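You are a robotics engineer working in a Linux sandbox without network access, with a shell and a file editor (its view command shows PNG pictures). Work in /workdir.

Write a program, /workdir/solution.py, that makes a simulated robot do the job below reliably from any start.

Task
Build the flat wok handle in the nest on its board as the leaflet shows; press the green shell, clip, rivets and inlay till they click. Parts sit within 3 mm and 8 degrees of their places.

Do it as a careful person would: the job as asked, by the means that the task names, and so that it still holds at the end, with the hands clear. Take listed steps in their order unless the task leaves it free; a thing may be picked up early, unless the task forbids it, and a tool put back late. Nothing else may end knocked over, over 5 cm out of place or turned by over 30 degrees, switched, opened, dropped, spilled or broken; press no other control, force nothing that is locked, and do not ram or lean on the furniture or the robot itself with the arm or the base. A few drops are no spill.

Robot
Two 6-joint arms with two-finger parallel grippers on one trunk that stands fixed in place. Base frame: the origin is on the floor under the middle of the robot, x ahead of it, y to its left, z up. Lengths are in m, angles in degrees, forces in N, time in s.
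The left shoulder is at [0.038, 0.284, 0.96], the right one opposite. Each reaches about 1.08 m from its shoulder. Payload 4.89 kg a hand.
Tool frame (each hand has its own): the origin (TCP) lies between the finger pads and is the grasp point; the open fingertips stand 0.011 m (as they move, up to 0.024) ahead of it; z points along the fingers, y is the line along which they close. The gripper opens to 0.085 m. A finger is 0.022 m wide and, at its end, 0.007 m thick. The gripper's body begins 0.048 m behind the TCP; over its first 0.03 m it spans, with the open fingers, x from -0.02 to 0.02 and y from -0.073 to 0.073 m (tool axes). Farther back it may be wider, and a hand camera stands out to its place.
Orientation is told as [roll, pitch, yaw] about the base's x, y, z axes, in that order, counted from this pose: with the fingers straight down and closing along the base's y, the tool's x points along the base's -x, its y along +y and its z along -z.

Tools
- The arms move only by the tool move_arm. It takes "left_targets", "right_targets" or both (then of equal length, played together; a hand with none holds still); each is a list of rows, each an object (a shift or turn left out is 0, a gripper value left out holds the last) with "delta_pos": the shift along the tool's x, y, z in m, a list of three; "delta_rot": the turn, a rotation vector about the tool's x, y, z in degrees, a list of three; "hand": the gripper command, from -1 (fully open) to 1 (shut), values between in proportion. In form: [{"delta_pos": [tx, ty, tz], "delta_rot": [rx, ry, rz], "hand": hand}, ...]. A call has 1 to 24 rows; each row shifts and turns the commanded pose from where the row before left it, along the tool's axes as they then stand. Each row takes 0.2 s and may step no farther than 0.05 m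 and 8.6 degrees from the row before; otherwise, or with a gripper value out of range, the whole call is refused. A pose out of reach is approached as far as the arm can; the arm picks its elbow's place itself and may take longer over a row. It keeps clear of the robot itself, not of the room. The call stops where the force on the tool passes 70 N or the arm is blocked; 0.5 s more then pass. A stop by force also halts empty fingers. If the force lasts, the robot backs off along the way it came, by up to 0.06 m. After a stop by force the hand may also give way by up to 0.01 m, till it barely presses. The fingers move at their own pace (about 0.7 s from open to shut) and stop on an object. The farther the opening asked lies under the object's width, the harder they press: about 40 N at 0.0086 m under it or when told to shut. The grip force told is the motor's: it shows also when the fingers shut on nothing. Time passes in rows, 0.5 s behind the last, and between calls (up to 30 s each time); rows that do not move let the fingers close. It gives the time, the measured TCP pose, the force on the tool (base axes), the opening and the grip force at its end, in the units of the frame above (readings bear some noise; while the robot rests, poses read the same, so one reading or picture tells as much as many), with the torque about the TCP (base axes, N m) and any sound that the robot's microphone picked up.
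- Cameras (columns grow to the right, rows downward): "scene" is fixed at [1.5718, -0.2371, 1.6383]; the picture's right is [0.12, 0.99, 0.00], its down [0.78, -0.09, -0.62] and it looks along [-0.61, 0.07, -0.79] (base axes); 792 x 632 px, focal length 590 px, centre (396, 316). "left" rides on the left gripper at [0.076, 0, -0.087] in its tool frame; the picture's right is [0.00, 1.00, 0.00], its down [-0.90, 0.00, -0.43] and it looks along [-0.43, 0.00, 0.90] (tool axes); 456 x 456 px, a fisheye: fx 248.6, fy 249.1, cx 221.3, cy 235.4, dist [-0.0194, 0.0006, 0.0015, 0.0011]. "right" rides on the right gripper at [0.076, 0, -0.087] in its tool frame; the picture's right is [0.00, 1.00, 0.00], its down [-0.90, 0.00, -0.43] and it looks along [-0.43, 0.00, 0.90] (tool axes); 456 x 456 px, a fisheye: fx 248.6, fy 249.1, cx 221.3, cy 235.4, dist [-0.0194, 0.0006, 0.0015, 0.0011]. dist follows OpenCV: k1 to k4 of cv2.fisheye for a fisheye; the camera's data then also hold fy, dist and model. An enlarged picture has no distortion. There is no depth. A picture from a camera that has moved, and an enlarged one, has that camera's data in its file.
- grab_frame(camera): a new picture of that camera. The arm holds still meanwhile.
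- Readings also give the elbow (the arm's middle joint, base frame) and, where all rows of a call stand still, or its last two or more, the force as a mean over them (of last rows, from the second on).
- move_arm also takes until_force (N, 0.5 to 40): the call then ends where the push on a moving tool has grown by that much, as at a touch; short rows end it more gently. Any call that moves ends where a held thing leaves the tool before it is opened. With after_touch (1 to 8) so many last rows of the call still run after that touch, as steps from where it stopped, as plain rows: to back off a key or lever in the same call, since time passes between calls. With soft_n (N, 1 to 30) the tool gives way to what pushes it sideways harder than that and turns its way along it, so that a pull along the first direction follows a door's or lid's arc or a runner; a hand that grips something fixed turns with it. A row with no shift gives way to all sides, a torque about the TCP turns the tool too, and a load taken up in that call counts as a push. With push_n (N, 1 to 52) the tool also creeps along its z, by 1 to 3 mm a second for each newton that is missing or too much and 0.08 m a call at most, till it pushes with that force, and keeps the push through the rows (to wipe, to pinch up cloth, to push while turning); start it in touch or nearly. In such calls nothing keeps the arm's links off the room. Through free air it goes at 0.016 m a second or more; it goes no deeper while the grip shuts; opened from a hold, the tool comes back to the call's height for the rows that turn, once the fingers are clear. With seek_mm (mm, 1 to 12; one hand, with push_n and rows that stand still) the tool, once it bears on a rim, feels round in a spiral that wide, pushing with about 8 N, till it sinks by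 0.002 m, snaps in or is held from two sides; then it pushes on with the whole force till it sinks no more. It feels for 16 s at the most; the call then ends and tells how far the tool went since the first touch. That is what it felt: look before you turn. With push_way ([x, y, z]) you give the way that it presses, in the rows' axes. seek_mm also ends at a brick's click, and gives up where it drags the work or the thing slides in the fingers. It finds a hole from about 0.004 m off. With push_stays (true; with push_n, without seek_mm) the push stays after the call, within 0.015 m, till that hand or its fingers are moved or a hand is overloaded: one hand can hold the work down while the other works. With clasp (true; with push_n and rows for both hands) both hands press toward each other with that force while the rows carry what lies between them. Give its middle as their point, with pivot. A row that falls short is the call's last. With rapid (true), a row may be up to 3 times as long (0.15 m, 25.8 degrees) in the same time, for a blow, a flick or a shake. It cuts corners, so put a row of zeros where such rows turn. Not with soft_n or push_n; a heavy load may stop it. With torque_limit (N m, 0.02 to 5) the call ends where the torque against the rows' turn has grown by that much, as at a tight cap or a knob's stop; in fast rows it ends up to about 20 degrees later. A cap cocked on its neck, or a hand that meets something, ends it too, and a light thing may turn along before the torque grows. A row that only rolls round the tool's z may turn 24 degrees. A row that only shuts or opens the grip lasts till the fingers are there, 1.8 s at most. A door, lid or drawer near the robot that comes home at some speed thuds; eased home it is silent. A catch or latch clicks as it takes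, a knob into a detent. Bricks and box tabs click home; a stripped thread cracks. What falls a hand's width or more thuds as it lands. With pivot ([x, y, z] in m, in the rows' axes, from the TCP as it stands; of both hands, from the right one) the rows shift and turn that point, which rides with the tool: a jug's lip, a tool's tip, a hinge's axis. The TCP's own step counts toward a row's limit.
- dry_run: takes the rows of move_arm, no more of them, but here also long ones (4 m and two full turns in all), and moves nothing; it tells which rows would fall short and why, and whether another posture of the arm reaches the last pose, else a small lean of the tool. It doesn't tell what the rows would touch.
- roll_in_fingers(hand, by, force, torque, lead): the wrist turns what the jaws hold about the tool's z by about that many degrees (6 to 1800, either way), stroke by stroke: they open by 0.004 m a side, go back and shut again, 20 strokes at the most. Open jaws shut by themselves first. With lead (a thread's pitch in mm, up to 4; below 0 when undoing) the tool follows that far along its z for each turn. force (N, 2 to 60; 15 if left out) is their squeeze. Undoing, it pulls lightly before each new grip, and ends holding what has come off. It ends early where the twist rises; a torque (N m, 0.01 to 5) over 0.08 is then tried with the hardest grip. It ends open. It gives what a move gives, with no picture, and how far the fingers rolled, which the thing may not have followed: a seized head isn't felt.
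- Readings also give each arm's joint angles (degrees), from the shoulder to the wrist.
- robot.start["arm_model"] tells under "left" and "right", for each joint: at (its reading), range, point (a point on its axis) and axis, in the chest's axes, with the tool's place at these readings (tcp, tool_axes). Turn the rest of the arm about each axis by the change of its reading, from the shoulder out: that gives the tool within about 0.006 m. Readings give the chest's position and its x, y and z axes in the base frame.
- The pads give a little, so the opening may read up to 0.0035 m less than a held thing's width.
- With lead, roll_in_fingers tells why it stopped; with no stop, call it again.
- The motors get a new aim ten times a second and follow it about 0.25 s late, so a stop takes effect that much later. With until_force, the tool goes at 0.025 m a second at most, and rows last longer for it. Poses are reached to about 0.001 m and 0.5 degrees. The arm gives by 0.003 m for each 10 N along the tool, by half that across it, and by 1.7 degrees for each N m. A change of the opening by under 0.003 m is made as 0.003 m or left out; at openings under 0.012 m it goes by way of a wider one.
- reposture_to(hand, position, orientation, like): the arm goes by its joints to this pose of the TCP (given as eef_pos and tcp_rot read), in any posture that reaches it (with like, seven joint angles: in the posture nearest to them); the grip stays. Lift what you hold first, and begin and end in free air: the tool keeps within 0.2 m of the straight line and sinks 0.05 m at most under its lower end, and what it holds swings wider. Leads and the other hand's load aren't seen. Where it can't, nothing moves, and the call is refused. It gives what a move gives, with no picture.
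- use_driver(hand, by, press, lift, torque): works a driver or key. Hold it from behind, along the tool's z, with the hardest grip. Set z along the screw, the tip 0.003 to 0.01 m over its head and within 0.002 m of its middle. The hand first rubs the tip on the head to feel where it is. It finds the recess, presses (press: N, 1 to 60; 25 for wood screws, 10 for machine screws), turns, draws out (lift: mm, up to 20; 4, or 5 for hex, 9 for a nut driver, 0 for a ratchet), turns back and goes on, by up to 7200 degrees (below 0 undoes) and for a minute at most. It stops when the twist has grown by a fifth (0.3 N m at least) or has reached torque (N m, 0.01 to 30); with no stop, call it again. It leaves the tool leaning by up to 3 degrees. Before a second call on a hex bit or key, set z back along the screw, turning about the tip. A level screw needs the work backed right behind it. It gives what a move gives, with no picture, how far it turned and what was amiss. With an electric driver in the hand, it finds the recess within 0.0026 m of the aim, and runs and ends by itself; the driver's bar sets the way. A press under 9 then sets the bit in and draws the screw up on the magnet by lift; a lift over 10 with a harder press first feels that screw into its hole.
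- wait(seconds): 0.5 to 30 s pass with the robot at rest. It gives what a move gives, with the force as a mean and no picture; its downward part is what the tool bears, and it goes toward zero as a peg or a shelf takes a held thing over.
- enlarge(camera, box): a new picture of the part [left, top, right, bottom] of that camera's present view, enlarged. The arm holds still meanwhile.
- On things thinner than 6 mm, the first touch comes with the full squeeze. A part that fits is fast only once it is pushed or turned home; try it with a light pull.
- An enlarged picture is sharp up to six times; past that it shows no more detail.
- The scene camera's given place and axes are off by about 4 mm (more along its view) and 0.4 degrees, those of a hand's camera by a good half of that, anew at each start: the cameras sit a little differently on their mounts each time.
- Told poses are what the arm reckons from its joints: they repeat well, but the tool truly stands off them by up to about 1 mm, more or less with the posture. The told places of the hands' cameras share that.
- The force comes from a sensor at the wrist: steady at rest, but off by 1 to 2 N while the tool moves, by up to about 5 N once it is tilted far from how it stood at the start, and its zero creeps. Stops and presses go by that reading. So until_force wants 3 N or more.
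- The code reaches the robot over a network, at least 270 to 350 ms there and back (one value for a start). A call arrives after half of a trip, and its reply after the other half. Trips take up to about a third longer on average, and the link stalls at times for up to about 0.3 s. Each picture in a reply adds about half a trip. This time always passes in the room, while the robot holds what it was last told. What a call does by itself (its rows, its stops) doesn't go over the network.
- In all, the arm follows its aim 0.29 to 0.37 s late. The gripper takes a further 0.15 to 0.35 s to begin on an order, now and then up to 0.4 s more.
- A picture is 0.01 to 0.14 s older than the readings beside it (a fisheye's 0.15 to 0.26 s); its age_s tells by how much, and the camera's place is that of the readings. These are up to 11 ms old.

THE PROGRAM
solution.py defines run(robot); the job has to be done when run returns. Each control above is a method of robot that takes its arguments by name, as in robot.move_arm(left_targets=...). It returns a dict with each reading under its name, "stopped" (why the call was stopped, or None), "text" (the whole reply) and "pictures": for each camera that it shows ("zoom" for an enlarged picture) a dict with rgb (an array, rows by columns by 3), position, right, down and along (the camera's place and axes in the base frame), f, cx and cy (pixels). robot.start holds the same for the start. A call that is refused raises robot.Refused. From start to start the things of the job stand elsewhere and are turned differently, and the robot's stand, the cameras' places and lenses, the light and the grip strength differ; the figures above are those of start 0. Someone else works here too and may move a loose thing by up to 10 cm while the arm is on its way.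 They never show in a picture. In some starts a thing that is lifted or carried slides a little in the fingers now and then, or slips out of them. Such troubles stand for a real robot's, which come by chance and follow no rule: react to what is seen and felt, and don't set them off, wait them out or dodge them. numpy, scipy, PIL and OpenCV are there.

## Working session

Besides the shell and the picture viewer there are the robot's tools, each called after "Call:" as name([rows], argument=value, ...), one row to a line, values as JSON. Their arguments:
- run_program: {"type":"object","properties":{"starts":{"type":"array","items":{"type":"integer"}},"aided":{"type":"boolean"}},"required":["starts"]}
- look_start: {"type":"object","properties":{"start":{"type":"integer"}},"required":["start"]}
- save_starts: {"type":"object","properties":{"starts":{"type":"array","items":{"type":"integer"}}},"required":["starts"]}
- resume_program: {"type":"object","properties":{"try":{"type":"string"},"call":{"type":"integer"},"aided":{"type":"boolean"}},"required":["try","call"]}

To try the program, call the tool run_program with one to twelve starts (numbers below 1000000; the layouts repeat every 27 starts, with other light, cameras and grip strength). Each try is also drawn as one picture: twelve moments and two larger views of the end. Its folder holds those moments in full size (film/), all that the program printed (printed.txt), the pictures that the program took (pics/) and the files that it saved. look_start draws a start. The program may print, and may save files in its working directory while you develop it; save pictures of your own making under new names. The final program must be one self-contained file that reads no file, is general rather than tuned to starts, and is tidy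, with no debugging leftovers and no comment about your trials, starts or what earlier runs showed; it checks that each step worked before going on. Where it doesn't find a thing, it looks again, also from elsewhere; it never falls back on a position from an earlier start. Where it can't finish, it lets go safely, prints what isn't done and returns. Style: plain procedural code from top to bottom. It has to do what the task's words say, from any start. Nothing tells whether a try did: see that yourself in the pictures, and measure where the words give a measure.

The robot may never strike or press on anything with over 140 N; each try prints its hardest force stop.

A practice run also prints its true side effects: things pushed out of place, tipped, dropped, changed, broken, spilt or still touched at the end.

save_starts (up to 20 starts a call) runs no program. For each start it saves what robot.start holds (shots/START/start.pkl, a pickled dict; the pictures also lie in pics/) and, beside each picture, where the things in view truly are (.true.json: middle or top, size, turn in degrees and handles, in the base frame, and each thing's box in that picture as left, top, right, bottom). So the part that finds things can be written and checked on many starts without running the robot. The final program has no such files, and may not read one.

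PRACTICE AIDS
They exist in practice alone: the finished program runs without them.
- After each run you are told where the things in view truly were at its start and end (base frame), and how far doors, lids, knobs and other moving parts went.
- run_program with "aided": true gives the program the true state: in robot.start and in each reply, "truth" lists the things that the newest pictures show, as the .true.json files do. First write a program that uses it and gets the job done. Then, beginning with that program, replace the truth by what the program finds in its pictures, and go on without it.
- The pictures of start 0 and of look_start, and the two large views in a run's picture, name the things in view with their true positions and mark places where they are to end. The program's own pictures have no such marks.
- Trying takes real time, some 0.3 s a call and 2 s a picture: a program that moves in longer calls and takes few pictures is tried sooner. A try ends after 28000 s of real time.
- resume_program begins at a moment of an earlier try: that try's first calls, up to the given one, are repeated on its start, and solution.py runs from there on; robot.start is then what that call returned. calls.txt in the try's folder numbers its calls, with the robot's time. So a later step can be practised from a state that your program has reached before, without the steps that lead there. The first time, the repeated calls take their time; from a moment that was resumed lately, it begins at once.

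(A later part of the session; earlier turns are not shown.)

Call:
run_program(starts=[107,118,216,217,219,220,222,223,224])

```text
start 107: the program crashed; ended at 591 s after 288 calls; force stops 0; side effects: none; picture: runs/018_start107/film.png
truly, at the start (base frame, m): bracket tang middle [0.743, -0.043, 0.772], turned -109.0 degrees; white heat block middle [0.855, -0.036, 0.765], turned 20.0 degrees; balance block middle [0.556, 0.018, 0.762], turned 112.0 degrees; brass hole liner middle [1.005, -0.106, 0.76], turned 22.0 degrees; green upper shell middle [0.948, -0.141, 0.767], turned -45.0 degrees; steel neck clip middle [0.917, -0.188, 0.764], turned 71.0 degrees; black push rivet middle [0.646, 0.022, 0.765], turned 128.0 degrees; black push rivet middle [0.774, -0.179, 0.765], turned -84.0 degrees; red grip inlay middle [0.643, -0.021, 0.771], turned -45.0 degrees; wok handle middle [0.744, 0.377, 0.759], turned -39.0 degrees; speckled wok middle [0.947, 0.237, 0.794], turned -29.0 degrees; ring-handled wok middle [0.706, 0.588, 0.825], turned -23.0 degrees; speckled riveted wok middle [0.722, 0.577, 0.806], turned -21.0 degrees; screwdriver middle [0.929, 0.262, 0.773], turned 51.0 degrees; black lower shell middle [0.873, -0.215, 0.766], turned -45.0 degrees; handle parts board middle [0.817, -0.095, 0.759], turned -45.0 degrees
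truly, at the end (base frame, m): bracket tang middle [0.83, -0.17, 0.776], turned -45.0 degrees; white heat block middle [0.839, -0.179, 0.772], turned -44.0 degrees; balance block middle [0.88, -0.22, 0.77], turned 135.0 degrees; brass hole liner middle [0.921, -0.262, 0.773], turned -85.0 degrees; green upper shell middle [0.875, -0.215, 0.776], turned -45.0 degrees; steel neck clip middle [0.87, -0.112, 0.764], turned -106.0 degrees; black push rivet middle [0.649, 0.024, 0.765], turned 47.0 degrees; black push rivet middle [0.77, -0.179, 0.765], turned -166.0 degrees; red grip inlay middle [0.644, -0.021, 0.771], turned -45.0 degrees; handle parts board middle [0.817, -0.095, 0.759], turned -45.0 degrees; black lower shell middle [0.875, -0.215, 0.766], turned -45.0 degrees; eye bolt middle [1.086, -0.052, 0.791], turned -45.0 degrees; eye bolt middle [1.115, -0.07, 0.796], turned -45.0 degrees; eye bolt middle [1.089, -0.026, 0.77], turned -45.0 degrees; patterned rag middle [1.027, 0.077, 0.752], its own corners [[0.989, 0.02, 0.755], [0.969, 0.049, 0.753], [1.063, 0.131, 0.753], [1.084, 0.102, 0.755]], 41% lying open; eye bolt middle [1.14, -0.068, 0.77], turned -45.0 degrees
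truly, parts that move: tie rod end cap slides from 0 (shut) to 80 (open) mm: -0 at the start, -0 to -0 on the way, -0 at the end
The white heat block: dropped on purpose.
The balance block: dropped on purpose.
The brass hole liner: dropped on purpose.
The steel neck clip: dropped on purpose.
done 5
Traceback (most recent call last):
  File "solution.py", line 1951, in run
    try: _run(robot)
         ~~~~^^^^^^^
  File "solution.py", line 1866, in run
    fit_part(name)
    ~~~~~~~~^^^^^^
  File "solution.py", line 1895, in new
    r = old(*a, **k)
  File "solution.py", line 1827, in fit_part
    locate(name)
    ~~~~~~^^^^^^
  File "solution.py", line 1475, in locate
    areas = [(middle - 120, middle + 120, STATIONS[0])] + ['handle'] * on_handle + areas
                                                          ~~~~~~~~~~~^~~~~~~~~~~
TypeError: can't multiply sequence by non-int of type 'numpy.bool'

start 118: the program crashed; ended at 275 s after 129 calls; force stops 0; side effects: none; picture: runs/018_start118/film.png
truly, at the start (base frame, m): bracket tang middle [0.643, -0.007, 0.772], turned -57.0 degrees; white heat block middle [0.688, 0.162, 0.765], turned -134.0 degrees; balance block middle [0.64, 0.221, 0.766], turned 34.0 degrees; brass hole liner middle [0.585, 0.031, 0.76], turned -165.0 degrees; green upper shell middle [0.825, 0.054, 0.767], turned -28.0 degrees; steel neck clip middle [0.541, 0.185, 0.764], turned 110.0 degrees; black push rivet middle [0.683, 0.241, 0.765], turned 113.0 degrees; black push rivet middle [0.709, 0.019, 0.765], turned -104.0 degrees; red grip inlay middle [0.573, 0.12, 0.771], turned -45.0 degrees; black lower shell middle [0.803, -0.074, 0.766], turned -45.0 degrees; wok handle middle [0.673, 0.518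, 0.759], turned -39.0 degrees; handle parts board middle [0.746, 0.046, 0.759], turned -45.0 degrees; speckled wok middle [0.876, 0.378, 0.794], turned -29.0 degrees; screwdriver middle [0.859, 0.403, 0.773], turned 51.0 degrees
truly, at the end (base frame, m): bracket tang middle [0.759, -0.006, 0.776], turned -45.0 degrees; white heat block middle [0.757, -0.057, 0.768], turned 136.0 degrees; balance block middle [0.638, 0.24, 0.766], turned 35.0 degrees; brass hole liner middle [0.585, 0.031, 0.76], turned -165.0 degrees; green upper shell middle [0.826, 0.075, 0.767], turned -27.0 degrees; steel neck clip middle [0.539, 0.203, 0.764], turned 112.0 degrees; black push rivet middle [0.677, 0.259, 0.765], turned -164.0 degrees; black push rivet middle [0.706, 0.04, 0.765], turned 176.0 degrees; red grip inlay middle [0.572, 0.139, 0.771], turned -44.0 degrees; black lower shell middle [0.804, -0.051, 0.766], turned -44.0 degrees; handle parts board middle [0.746, 0.068, 0.759], turned -44.0 degrees; eye bolt middle [1.015, 0.089, 0.791], turned -45.0 degrees; eye bolt middle [1.044, 0.071, 0.796], turned -45.0 degrees; eye bolt middle [1.018, 0.115, 0.77], turned -45.0 degrees; eye bolt middle [1.069, 0.073, 0.77], turned -45.0 degrees; tie rod end cap middle [1.091, 0.072, 0.794], slid to -0.0 (shut 0.0, open 0.08)
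truly, parts that move: tie rod end cap slides from 0 (shut) to 80 (open) mm: -0 at the start, -0 to -0 on the way, -0 at the end
The white heat block: dropped on purpose.
The white heat block: there is no way to grip it.
done 1
Traceback (most recent call last):
  File "solution.py", line 1951, in run
    try: _run(robot)
         ~~~~^^^^^^^
  File "solution.py", line 1866, in run
    fit_part(name)
    ~~~~~~~~^^^^^^
  File "solution.py", line 1895, in new
    r = old(*a, **k)
  File "solution.py", line 1827, in fit_part
    locate(name)
    ~~~~~~^^^^^^
  File "solution.py", line 1475, in locate
    areas = [(middle - 120, middle + 120, STATIONS[0])] + ['handle'] * on_handle + areas
                                                          ~~~~~~~~~~~^~~~~~~~~~~
TypeError: can't multiply sequence by non-int of type 'numpy.bool'

start 216: the program crashed; ended at 926 s after 452 calls; force stops 0; side effects: none; picture: runs/018_start216/film.png
truly, at the start (base frame, m): bracket tang middle [0.715, 0.059, 0.772], turned 21.0 degrees; white heat block middle [0.647, 0.122, 0.765], turned -137.0 degrees; balance block middle [0.59, 0.088, 0.766], turned -129.0 degrees; brass hole liner middle [0.849, -0.116, 0.769], turned 98.0 degrees; green upper shell middle [0.912, -0.106, 0.767], turned -45.0 degrees; steel neck clip middle [0.64, -0.076, 0.762], turned -102.0 degrees; black push rivet middle [0.733, -0.133, 0.765], turned 77.0 degrees; red grip inlay middle [0.608, 0.014, 0.771], turned -45.0 degrees; wok handle middle [0.708, 0.412, 0.759], turned -39.0 degrees; black lower shell middle [0.838, -0.18, 0.766], turned -45.0 degrees; speckled wok middle [0.911, 0.272, 0.794], turned -29.0 degrees; handle parts board middle [0.781, -0.06,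 0.759], turned -45.0 degrees; screwdriver middle [0.894, 0.297, 0.773], turned 51.0 degrees
truly, at the end (base frame, m): bracket tang middle [0.794, -0.135, 0.776], turned -45.0 degrees; white heat block middle [0.803, -0.143, 0.772], turned -45.0 degrees; balance block middle [0.845, -0.183, 0.77], turned -45.0 degrees; brass hole liner middle [0.887, -0.225, 0.773], turned -40.0 degrees; green upper shell middle [0.84, -0.179, 0.776], turned -45.0 degrees; steel neck clip middle [0.785, -0.125, 0.774], turned -45.0 degrees; black push rivet middle [0.795, -0.134, 0.782], turned -69.0 degrees; black push rivet middle [0.798, -0.225, 0.765], turned 95.0 degrees; red grip inlay middle [0.609, 0.014, 0.771], turned -45.0 degrees; black lower shell middle [0.84, -0.179, 0.766], turned -45.0 degrees; handle parts board middle [0.782, -0.059, 0.759], turned -45.0 degrees; eye bolt middle [1.05, -0.017, 0.791], turned -45.0 degrees; eye bolt middle [1.079, -0.035, 0.796], turned -45.0 degrees; tie rod end cap middle [1.127, -0.034, 0.794], slid to -0.0 (shut 0.0, open 0.08); handle tie rod middle [1.146, -0.016, 0.794], turned -46.0 degrees; flat handle leaflet middle [1.137, -0.446, 0.883], turned -43.0 degrees
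truly, parts that move: tie rod end cap slides from 0 (shut) to 80 (open) mm: -0 at the start, -0 to -0 on the way, -0 at the end
The white heat block: dropped on purpose.
The balance block: dropped on purpose.
The brass hole liner: dropped on purpose.
The steel neck clip: dropped on purpose.
The second rivet: it slipped out of the fingers.
The second rivet: dropped on purpose.
done 7
Traceback (most recent call last):
  File "solution.py", line 1951, in run
    try: _run(robot)
         ~~~~^^^^^^^
  File "solution.py", line 1866, in run
    fit_part(name)
    ~~~~~~~~^^^^^^
  File "solution.py", line 1895, in new
    r = old(*a, **k)
  File "solution.py", line 1827, in fit_part
    locate(name)
    ~~~~~~^^^^^^
  File "solution.py", line 1475, in locate
    areas = [(middle - 120, middle + 120, STATIONS[0])] + ['handle'] * on_handle + areas
                                                          ~~~~~~~~~~~^~~~~~~~~~~
TypeError: can't multiply sequence by non-int of type 'numpy.bool'

start 217: the program crashed; ended at 290 s after 131 calls; force stops 0; side effects: none; picture: runs/018_start217/film.png
truly, at the start (base frame, m): bracket tang middle [0.706, 0.171, 0.772], turned -20.0 degrees; white heat block middle [0.6, 0.202, 0.762], turned 1.0 degrees; balance block middle [0.805, 0.1, 0.766], turned -39.0 degrees; brass hole liner middle [0.943, 0.0, 0.769], turned 104.0 degrees; green upper shell middle [0.931, -0.088, 0.767], turned 130.0 degrees; steel neck clip middle [0.754, 0.071, 0.764], turned 107.0 degrees; black push rivet middle [0.704, 0.042, 0.765], turned -23.0 degrees; black push rivet middle [0.548, 0.09, 0.765], turned 82.0 degrees; red grip inlay middle [0.608, 0.085, 0.771], turned -45.0 degrees; screw middle [0.771, 0.403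, 0.818], turned 61.0 degrees; screw middle [0.788, 0.432, 0.818], turned 60.0 degrees; wok handle middle [0.708, 0.482, 0.759], turned -39.0 degrees; black lower shell middle [0.838, -0.11, 0.766], turned -45.0 degrees; handle parts board middle [0.781, 0.011, 0.759], turned -45.0 degrees; speckled wok middle [0.911, 0.343, 0.794], turned -29.0 degrees; screwdriver middle [0.894, 0.367, 0.773], turned 51.0 degrees
truly, at the end (base frame, m): bracket tang middle [0.797, -0.047, 0.776], turned -46.0 degrees; white heat block middle [0.797, -0.099, 0.768], turned -44.0 degrees; balance block middle [0.808, 0.114, 0.766], turned -39.0 degrees; brass hole liner middle [0.947, 0.015, 0.769], turned 104.0 degrees; green upper shell middle [0.935, -0.074, 0.767], turned 130.0 degrees; steel neck clip middle [0.758, 0.085, 0.764], turned 113.0 degrees; black push rivet middle [0.708, 0.06, 0.765], turned 57.0 degrees; black push rivet middle [0.555, 0.103, 0.765], turned 2.0 degrees; red grip inlay middle [0.611, 0.098, 0.771], turned -44.0 degrees; black lower shell middle [0.842, -0.093, 0.766], turned -45.0 degrees; handle parts board middle [0.785, 0.027, 0.759], turned -45.0 degrees; eye bolt middle [1.05, 0.053, 0.791], turned -45.0 degrees; eye bolt middle [1.079, 0.036, 0.796], turned -45.0 degrees; eye bolt middle [1.053, 0.08, 0.77], turned -45.0 degrees; eye bolt middle [1.115, 0.001, 0.77], turned -45.0 degrees; eye bolt middle [1.104, 0.037, 0.77], turned -45.0 degrees
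truly, parts that move: tie rod end cap slides from 0 (shut) to 80 (open) mm: -0 at the start, -0 to -0 on the way, -0 at the end
The white heat block: dropped on purpose.
The white heat block: there is no way to grip it.
done 1
Traceback (most recent call last):
  File "solution.py", line 1951, in run
    try: _run(robot)
         ~~~~^^^^^^^
  File "solution.py", line 1866, in run
    fit_part(name)
    ~~~~~~~~^^^^^^
  File "solution.py", line 1895, in new
    r = old(*a, **k)
  File "solution.py", line 1827, in fit_part
    locate(name)
    ~~~~~~^^^^^^
  File "solution.py", line 1475, in locate
    areas = [(middle - 120, middle + 120, STATIONS[0])] + ['handle'] * on_handle + areas
                                                          ~~~~~~~~~~~^~~~~~~~~~~
TypeError: can't multiply sequence by non-int of type 'numpy.bool'

start 219: the program crashed; ended at 454 s after 233 calls; force stops 0; side effects: fh guard on the floor; picture: runs/018_start219/film.png
truly, at the start (base frame, m): bracket tang middle [0.785, 0.099, 0.772], turned -45.0 degrees; white heat block middle [0.699, 0.159, 0.765], turned 96.0 degrees; balance block middle [0.646, -0.016, 0.765], turned 176.0 degrees; brass hole liner middle [0.66, 0.085, 0.769], turned 9.0 degrees; green upper shell middle [0.912, -0.035, 0.767], turned -45.0 degrees; steel neck clip middle [0.639, 0.14, 0.764], turned -144.0 degrees; black push rivet middle [0.718, -0.1, 0.755], turned 143.0 degrees; black push rivet middle [0.834, 0.069, 0.765], turned 123.0 degrees; red grip inlay middle [0.608, 0.085, 0.771], turned -45.0 degrees; black lower shell middle [0.838, -0.109, 0.766], turned -45.0 degrees; wok handle middle [0.708, 0.483, 0.759], turned -39.0 degrees; handle parts board middle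 [0.781, 0.011, 0.759], turned -45.0 degrees; speckled wok middle [0.911, 0.343, 0.794], turned -29.0 degrees
truly, at the end (base frame, m): bracket tang middle [0.796, -0.063, 0.776], turned -46.0 degrees; white heat block middle [0.805, -0.072, 0.772], turned -46.0 degrees; balance block middle [0.846, -0.113, 0.77], turned 135.0 degrees; brass hole liner middle [0.886, -0.156, 0.773], turned -94.0 degrees; green upper shell middle [0.84, -0.108, 0.776], turned -46.0 degrees; steel neck clip middle [0.582, -0.161, 0.005], turned 3.0 degrees; black push rivet middle [0.699, -0.084, 0.756], turned -54.0 degrees; black push rivet middle [0.831, 0.068, 0.765], turned -155.0 degrees; red grip inlay middle [0.609, 0.085, 0.771], turned -45.0 degrees; black lower shell middle [0.84, -0.108, 0.766], turned -46.0 degrees; handle parts board middle [0.783, 0.012, 0.759], turned -45.0 degrees; eye bolt middle [1.05, 0.054, 0.791], turned -45.0 degrees; eye bolt middle [1.079, 0.036, 0.796], turned -45.0 degrees; eye bolt middle [1.104, 0.038, 0.77], turned -45.0 degrees; patterned rag middle [0.992, 0.183, 0.752], its own corners [[0.954, 0.126, 0.755], [0.933, 0.156, 0.753], [1.027, 0.238, 0.753], [1.049, 0.208, 0.755]], 41% lying open; tie rod end cap middle [1.127, 0.037, 0.794], slid to -0.0 (shut 0.0, open 0.08)
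truly, parts that move: tie rod end cap slides from 0 (shut) to 80 (open) mm: -0 at the start, -0 to -0 on the way, -0 at the end
The steel neck clip: dropped on purpose.
done 5
Traceback (most recent call last):
  File "solution.py", line 1951, in run
    try: _run(robot)
         ~~~~^^^^^^^
  File "solution.py", line 1866, in run
    fit_part(name)
    ~~~~~~~~^^^^^^
  File "solution.py", line 1895, in new
    r = old(*a, **k)
  File "solution.py", line 1827, in fit_part
    locate(name)
    ~~~~~~^^^^^^
  File "solution.py", line 1475, in locate
    areas = [(middle - 120, middle + 120, STATIONS[0])] + ['handle'] * on_handle + areas
                                                          ~~~~~~~~~~~^~~~~~~~~~~
TypeError: can't multiply sequence by non-int of type 'numpy.bool'

start 220: the program ran to its end; ended at 696 s after 348 calls; force stops 0; side effects: none; picture: runs/018_start220/film.png
truly, at the start (base frame, m): bracket tang middle [0.75, 0.063, 0.772], turned -45.0 degrees; white heat block middle [0.626, -0.049, 0.765], turned 71.0 degrees; balance block middle [0.92, -0.025, 0.763], turned 3.0 degrees; brass hole liner middle [0.738, 0.135, 0.769], turned -86.0 degrees; green upper shell middle [0.877, -0.071, 0.767], turned -45.0 degrees; steel neck clip middle [0.588, 0.098, 0.764], turned 78.0 degrees; black push rivet middle [0.702, 0.103, 0.765], turned -142.0 degrees; black push rivet middle [0.499, 0.165, 0.755], turned -94.0 degrees; red grip inlay middle [0.573, 0.049, 0.771], turned -45.0 degrees; black lower shell middle [0.803, -0.145, 0.766], turned -45.0 degrees; handle parts board middle [0.746, -0.025, 0.759], turned -45.0 degrees; wok handle middle [0.673, 0.447, 0.759], turned -39.0 degrees
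truly, at the end (base frame, m): bracket tang middle [0.756, -0.101, 0.776], turned -43.0 degrees; white heat block middle [0.765, -0.109, 0.772], turned -43.0 degrees; balance block middle [0.807, -0.149, 0.77], turned -44.0 degrees; brass hole liner middle [0.849, -0.19, 0.773], turned 28.0 degrees; green upper shell middle [0.802, -0.145, 0.776], turned -45.0 degrees; steel neck clip middle [0.747, -0.091, 0.774], turned -46.0 degrees; black push rivet middle [0.775, -0.118, 0.782], turned -173.0 degrees; black push rivet middle [0.756, -0.1, 0.782], turned -75.0 degrees; red grip inlay middle [0.811, -0.154, 0.786], turned 135.0 degrees; wok handle middle [0.673, 0.447, 0.759], turned -39.0 degrees; ring-handled wok middle [0.636, 0.658, 0.825], turned -23.0 degrees; speckled riveted wok middle [0.651, 0.648, 0.806], turned -21.0 degrees
truly, parts that move: tie rod end cap slides from 0 (shut) to 80 (open) mm: -0 at the start, -0 to -0 on the way, -0 at the end
done 9

start 222: the program crashed; ended at 693 s after 340 calls; force stops 0; side effects: none; picture: runs/018_start222/film.png
truly, at the start (base frame, m): bracket tang middle [0.789, 0.092, 0.772], turned 53.0 degrees; white heat block middle [0.485, 0.143, 0.761], turned -72.0 degrees; balance block middle [0.701, -0.047, 0.766], turned 117.0 degrees; brass hole liner middle [0.705, 0.19, 0.769], turned 27.0 degrees; green upper shell middle [0.877, 0.0, 0.767], turned -45.0 degrees; steel neck clip middle [0.626, 0.246, 0.764], turned 39.0 degrees; black push rivet middle [0.672, 0.247, 0.765], turned -14.0 degrees; black push rivet middle [0.873, 0.062, 0.765], turned 78.0 degrees; red grip inlay middle [0.573, 0.12, 0.771], turned -45.0 degrees; wok handle middle [0.673, 0.518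, 0.759], turned -39.0 degrees; black lower shell middle [0.803, -0.074, 0.766], turned -45.0 degrees; speckled wok middle [0.876, 0.378, 0.794], turned -29.0 degrees; screwdriver middle [0.859, 0.403, 0.773], turned 51.0 degrees; handle parts board middle [0.746, 0.046, 0.759], turned -45.0 degrees; ring-handled wok middle [0.636, 0.729, 0.825], turned -23.0 degrees; speckled riveted wok middle [0.651, 0.718, 0.806], turned -21.0 degrees
truly, at the end (base frame, m): bracket tang middle [0.758, -0.029, 0.776], turned -44.0 degrees; white heat block middle [0.767, -0.038, 0.772], turned 136.0 degrees; balance block middle [0.808, -0.079, 0.77], turned -46.0 degrees; brass hole liner middle [0.85, -0.121, 0.773], turned 64.0 degrees; green upper shell middle [0.803, -0.075, 0.776], turned -45.0 degrees; steel neck clip middle [0.749, -0.02, 0.774], turned 135.0 degrees; black push rivet middle [0.758, -0.029, 0.782], turned -41.0 degrees; black push rivet middle [0.799, 0.031, 0.765], turned -116.0 degrees; red grip inlay middle [0.573, 0.12, 0.771], turned -45.0 degrees; handle parts board middle [0.746, 0.046, 0.759], turned -45.0 degrees; black lower shell middle [0.803, -0.075, 0.766], turned -45.0 degrees; patterned rag middle [0.957, 0.218, 0.752], its own corners [[0.919, 0.161, 0.755], [0.898, 0.191, 0.753], [0.992, 0.272, 0.753], [1.014, 0.243, 0.755]], 41% lying open; thin round grip middle [1.075, 0.148, 0.791], turned -45.0 degrees; thick round grip middle [1.104, 0.131, 0.796], turned -45.0 degrees; eyeless round grip middle [1.09, 0.14, 0.77], turned -45.0 degrees; thick round grip middle [1.079, 0.176, 0.77], turned -45.0 degrees
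truly, parts that move: tie rod end cap slides from 0 (shut) to 80 (open) mm: -0 at the start, -0 to -0 on the way, -0 at the end
The brass hole liner: dropped on purpose.
The second rivet: it is no longer where it was seen.
done 7
Traceback (most recent call last):
  File "solution.py", line 1951, in run
    try: _run(robot)
         ~~~~^^^^^^^
  File "solution.py", line 1866, in run
    fit_part(name)
    ~~~~~~~~^^^^^^
  File "solution.py", line 1895, in new
    r = old(*a, **k)
  File "solution.py", line 1827, in fit_part
    locate(name)
    ~~~~~~^^^^^^
  File "solution.py", line 1475, in locate
    areas = [(middle - 120, middle + 120, STATIONS[0])] + ['handle'] * on_handle + areas
                                                          ~~~~~~~~~~~^~~~~~~~~~~
TypeError: can't multiply sequence by non-int of type 'numpy.bool'

start 223: the program ran to its end; ended at 1347 s after 607 calls; force stops 0; side effects: none; picture: runs/018_start223/film.png
truly, at the start (base frame, m): bracket tang middle [0.79, 0.007, 0.772], turned -56.0 degrees; white heat block middle [0.72, 0.201, 0.765], turned -60.0 degrees; balance block middle [0.654, 0.181, 0.762], turned -135.0 degrees; brass hole liner middle [0.871, -0.061, 0.769], turned -17.0 degrees; green upper shell middle [0.948, -0.071, 0.767], turned -45.0 degrees; steel neck clip middle [0.884, 0.042, 0.764], turned 8.0 degrees; black push rivet middle [0.762, -0.036, 0.765], turned 125.0 degrees; black push rivet middle [0.689, 0.064, 0.765], turned 88.0 degrees; red grip inlay middle [0.643, 0.049, 0.771], turned -45.0 degrees; wok handle middle [0.744, 0.447, 0.759], turned -39.0 degrees; black lower shell middle [0.873, -0.145, 0.766], turned -45.0 degrees; speckled wok middle [0.947,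 0.308, 0.794], turned -29.0 degrees; handle parts board middle [0.817, -0.025, 0.759], turned -45.0 degrees; screwdriver middle [0.929, 0.332, 0.773], turned 51.0 degrees
truly, at the end (base frame, m): bracket tang middle [0.835, -0.12, 0.776], turned -45.0 degrees; white heat block middle [0.844, -0.129, 0.772], turned 135.0 degrees; balance block middle [0.884, -0.17, 0.77], turned 134.0 degrees; brass hole liner middle [0.926, -0.212, 0.773], turned -76.0 degrees; green upper shell middle [0.88, -0.165, 0.776], turned -46.0 degrees; steel neck clip middle [0.826, -0.11, 0.774], turned -46.0 degrees; black push rivet middle [0.853, -0.138, 0.782], turned -143.0 degrees; black push rivet middle [0.835, -0.119, 0.782], turned 174.0 degrees; red grip inlay middle [0.889, -0.175, 0.786], turned -46.0 degrees
truly, parts that move: tie rod end cap slides from 0 (shut) to 80 (open) mm: -0 at the start, -0 to -0 on the way, -0 at the end
The balance block: it does not go into its place.
The brass hole liner: dropped on purpose.
The brass hole liner: it slipped out of the fingers.
The second rivet: dropped on purpose.
The red grip inlay: dropped on purpose.
done 9

start 224: the program crashed; ended at 806 s after 421 calls; force stops 0; side effects: fh stud0 on the floor; picture: runs/018_start224/film.png
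truly, at the start (base frame, m): bracket tang middle [0.715, 0.074, 0.772], turned 139.0 degrees; white heat block middle [0.677, -0.103, 0.765], turned -2.0 degrees; balance block middle [0.643, 0.054, 0.766], turned -120.0 degrees; brass hole liner middle [0.784, -0.039, 0.769], turned 70.0 degrees; green upper shell middle [0.877, -0.071, 0.767], turned -45.0 degrees; steel neck clip middle [0.902, -0.168, 0.764], turned 55.0 degrees; black push rivet middle [0.506, 0.115, 0.755], turned 116.0 degrees; black push rivet middle [0.683, 0.037, 0.765], turned 146.0 degrees; red grip inlay middle [0.573, 0.049, 0.771], turned -45.0 degrees; black lower shell middle [0.803, -0.145, 0.766], turned -45.0 degrees; wok handle middle [0.673, 0.447, 0.759], turned -39.0 degrees; handle parts board middle [0.746, -0.025, 0.759], turned -45.0 degrees; speckled wok middle [0.876, 0.308, 0.794], turned -29.0 degrees; screwdriver middle [0.859, 0.332, 0.773], turned 51.0 degrees
truly, at the end (base frame, m): bracket tang middle [0.758, -0.101, 0.776], turned -46.0 degrees; white heat block middle [0.767, -0.11, 0.772], turned -45.0 degrees; balance block middle [0.808, -0.151, 0.77], turned 136.0 degrees; brass hole liner middle [0.85, -0.192, 0.773], turned -11.0 degrees; green upper shell middle [0.803, -0.146, 0.776], turned -45.0 degrees; steel neck clip middle [0.748, -0.091, 0.774], turned -45.0 degrees; black push rivet middle [0.962, -0.3, 0.008], turned 180.0 degrees; black push rivet middle [0.758, -0.101, 0.782], turned -80.0 degrees; red grip inlay middle [0.573, 0.049, 0.771], turned -45.0 degrees; black lower shell middle [0.803, -0.146, 0.766], turned -45.0 degrees; handle parts board middle [0.746, -0.025, 0.759], turned -45.0 degrees; eye bolt middle [1.015,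 0.018, 0.791], turned -45.0 degrees; eye bolt middle [1.044, 0.0, 0.796], turned -45.0 degrees; tie rod end cap middle [1.091, 0.001, 0.794], slid to -0.0 (shut 0.0, open 0.08); handle tie rod middle [1.111, 0.02, 0.794], turned -46.0 degrees; patterned rag middle [0.957, 0.147, 0.752], its own corners [[0.919, 0.09, 0.755], [0.898, 0.12, 0.753], [0.992, 0.202, 0.753], [1.014, 0.172, 0.755]], 41% lying open
truly, parts that move: tie rod end cap slides from 0 (shut) to 80 (open) mm: -0 at the start, -0 to -0 on the way, -0 at the end
The white heat block: dropped on purpose.
The balance block: dropped on purpose.
The brass hole liner: dropped on purpose.
The second rivet: dropped on purpose.
done 7
Traceback (most recent call last):
  File "solution.py", line 1951, in run
    try: _run(robot)
         ~~~~^^^^^^^
  File "solution.py", line 1866, in run
    fit_part(name)
    ~~~~~~~~^^^^^^
  File "solution.py", line 1895, in new
    r = old(*a, **k)
  File "solution.py", line 1827, in fit_part
    locate(name)
    ~~~~~~^^^^^^
  File "solution.py", line 1475, in locate
    areas = [(middle - 120, middle + 120, STATIONS[0])] + ['handle'] * on_handle + areas
                                                          ~~~~~~~~~~~^~~~~~~~~~~
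TypeError: can't multiply sequence by non-int of type 'numpy.bool'
```

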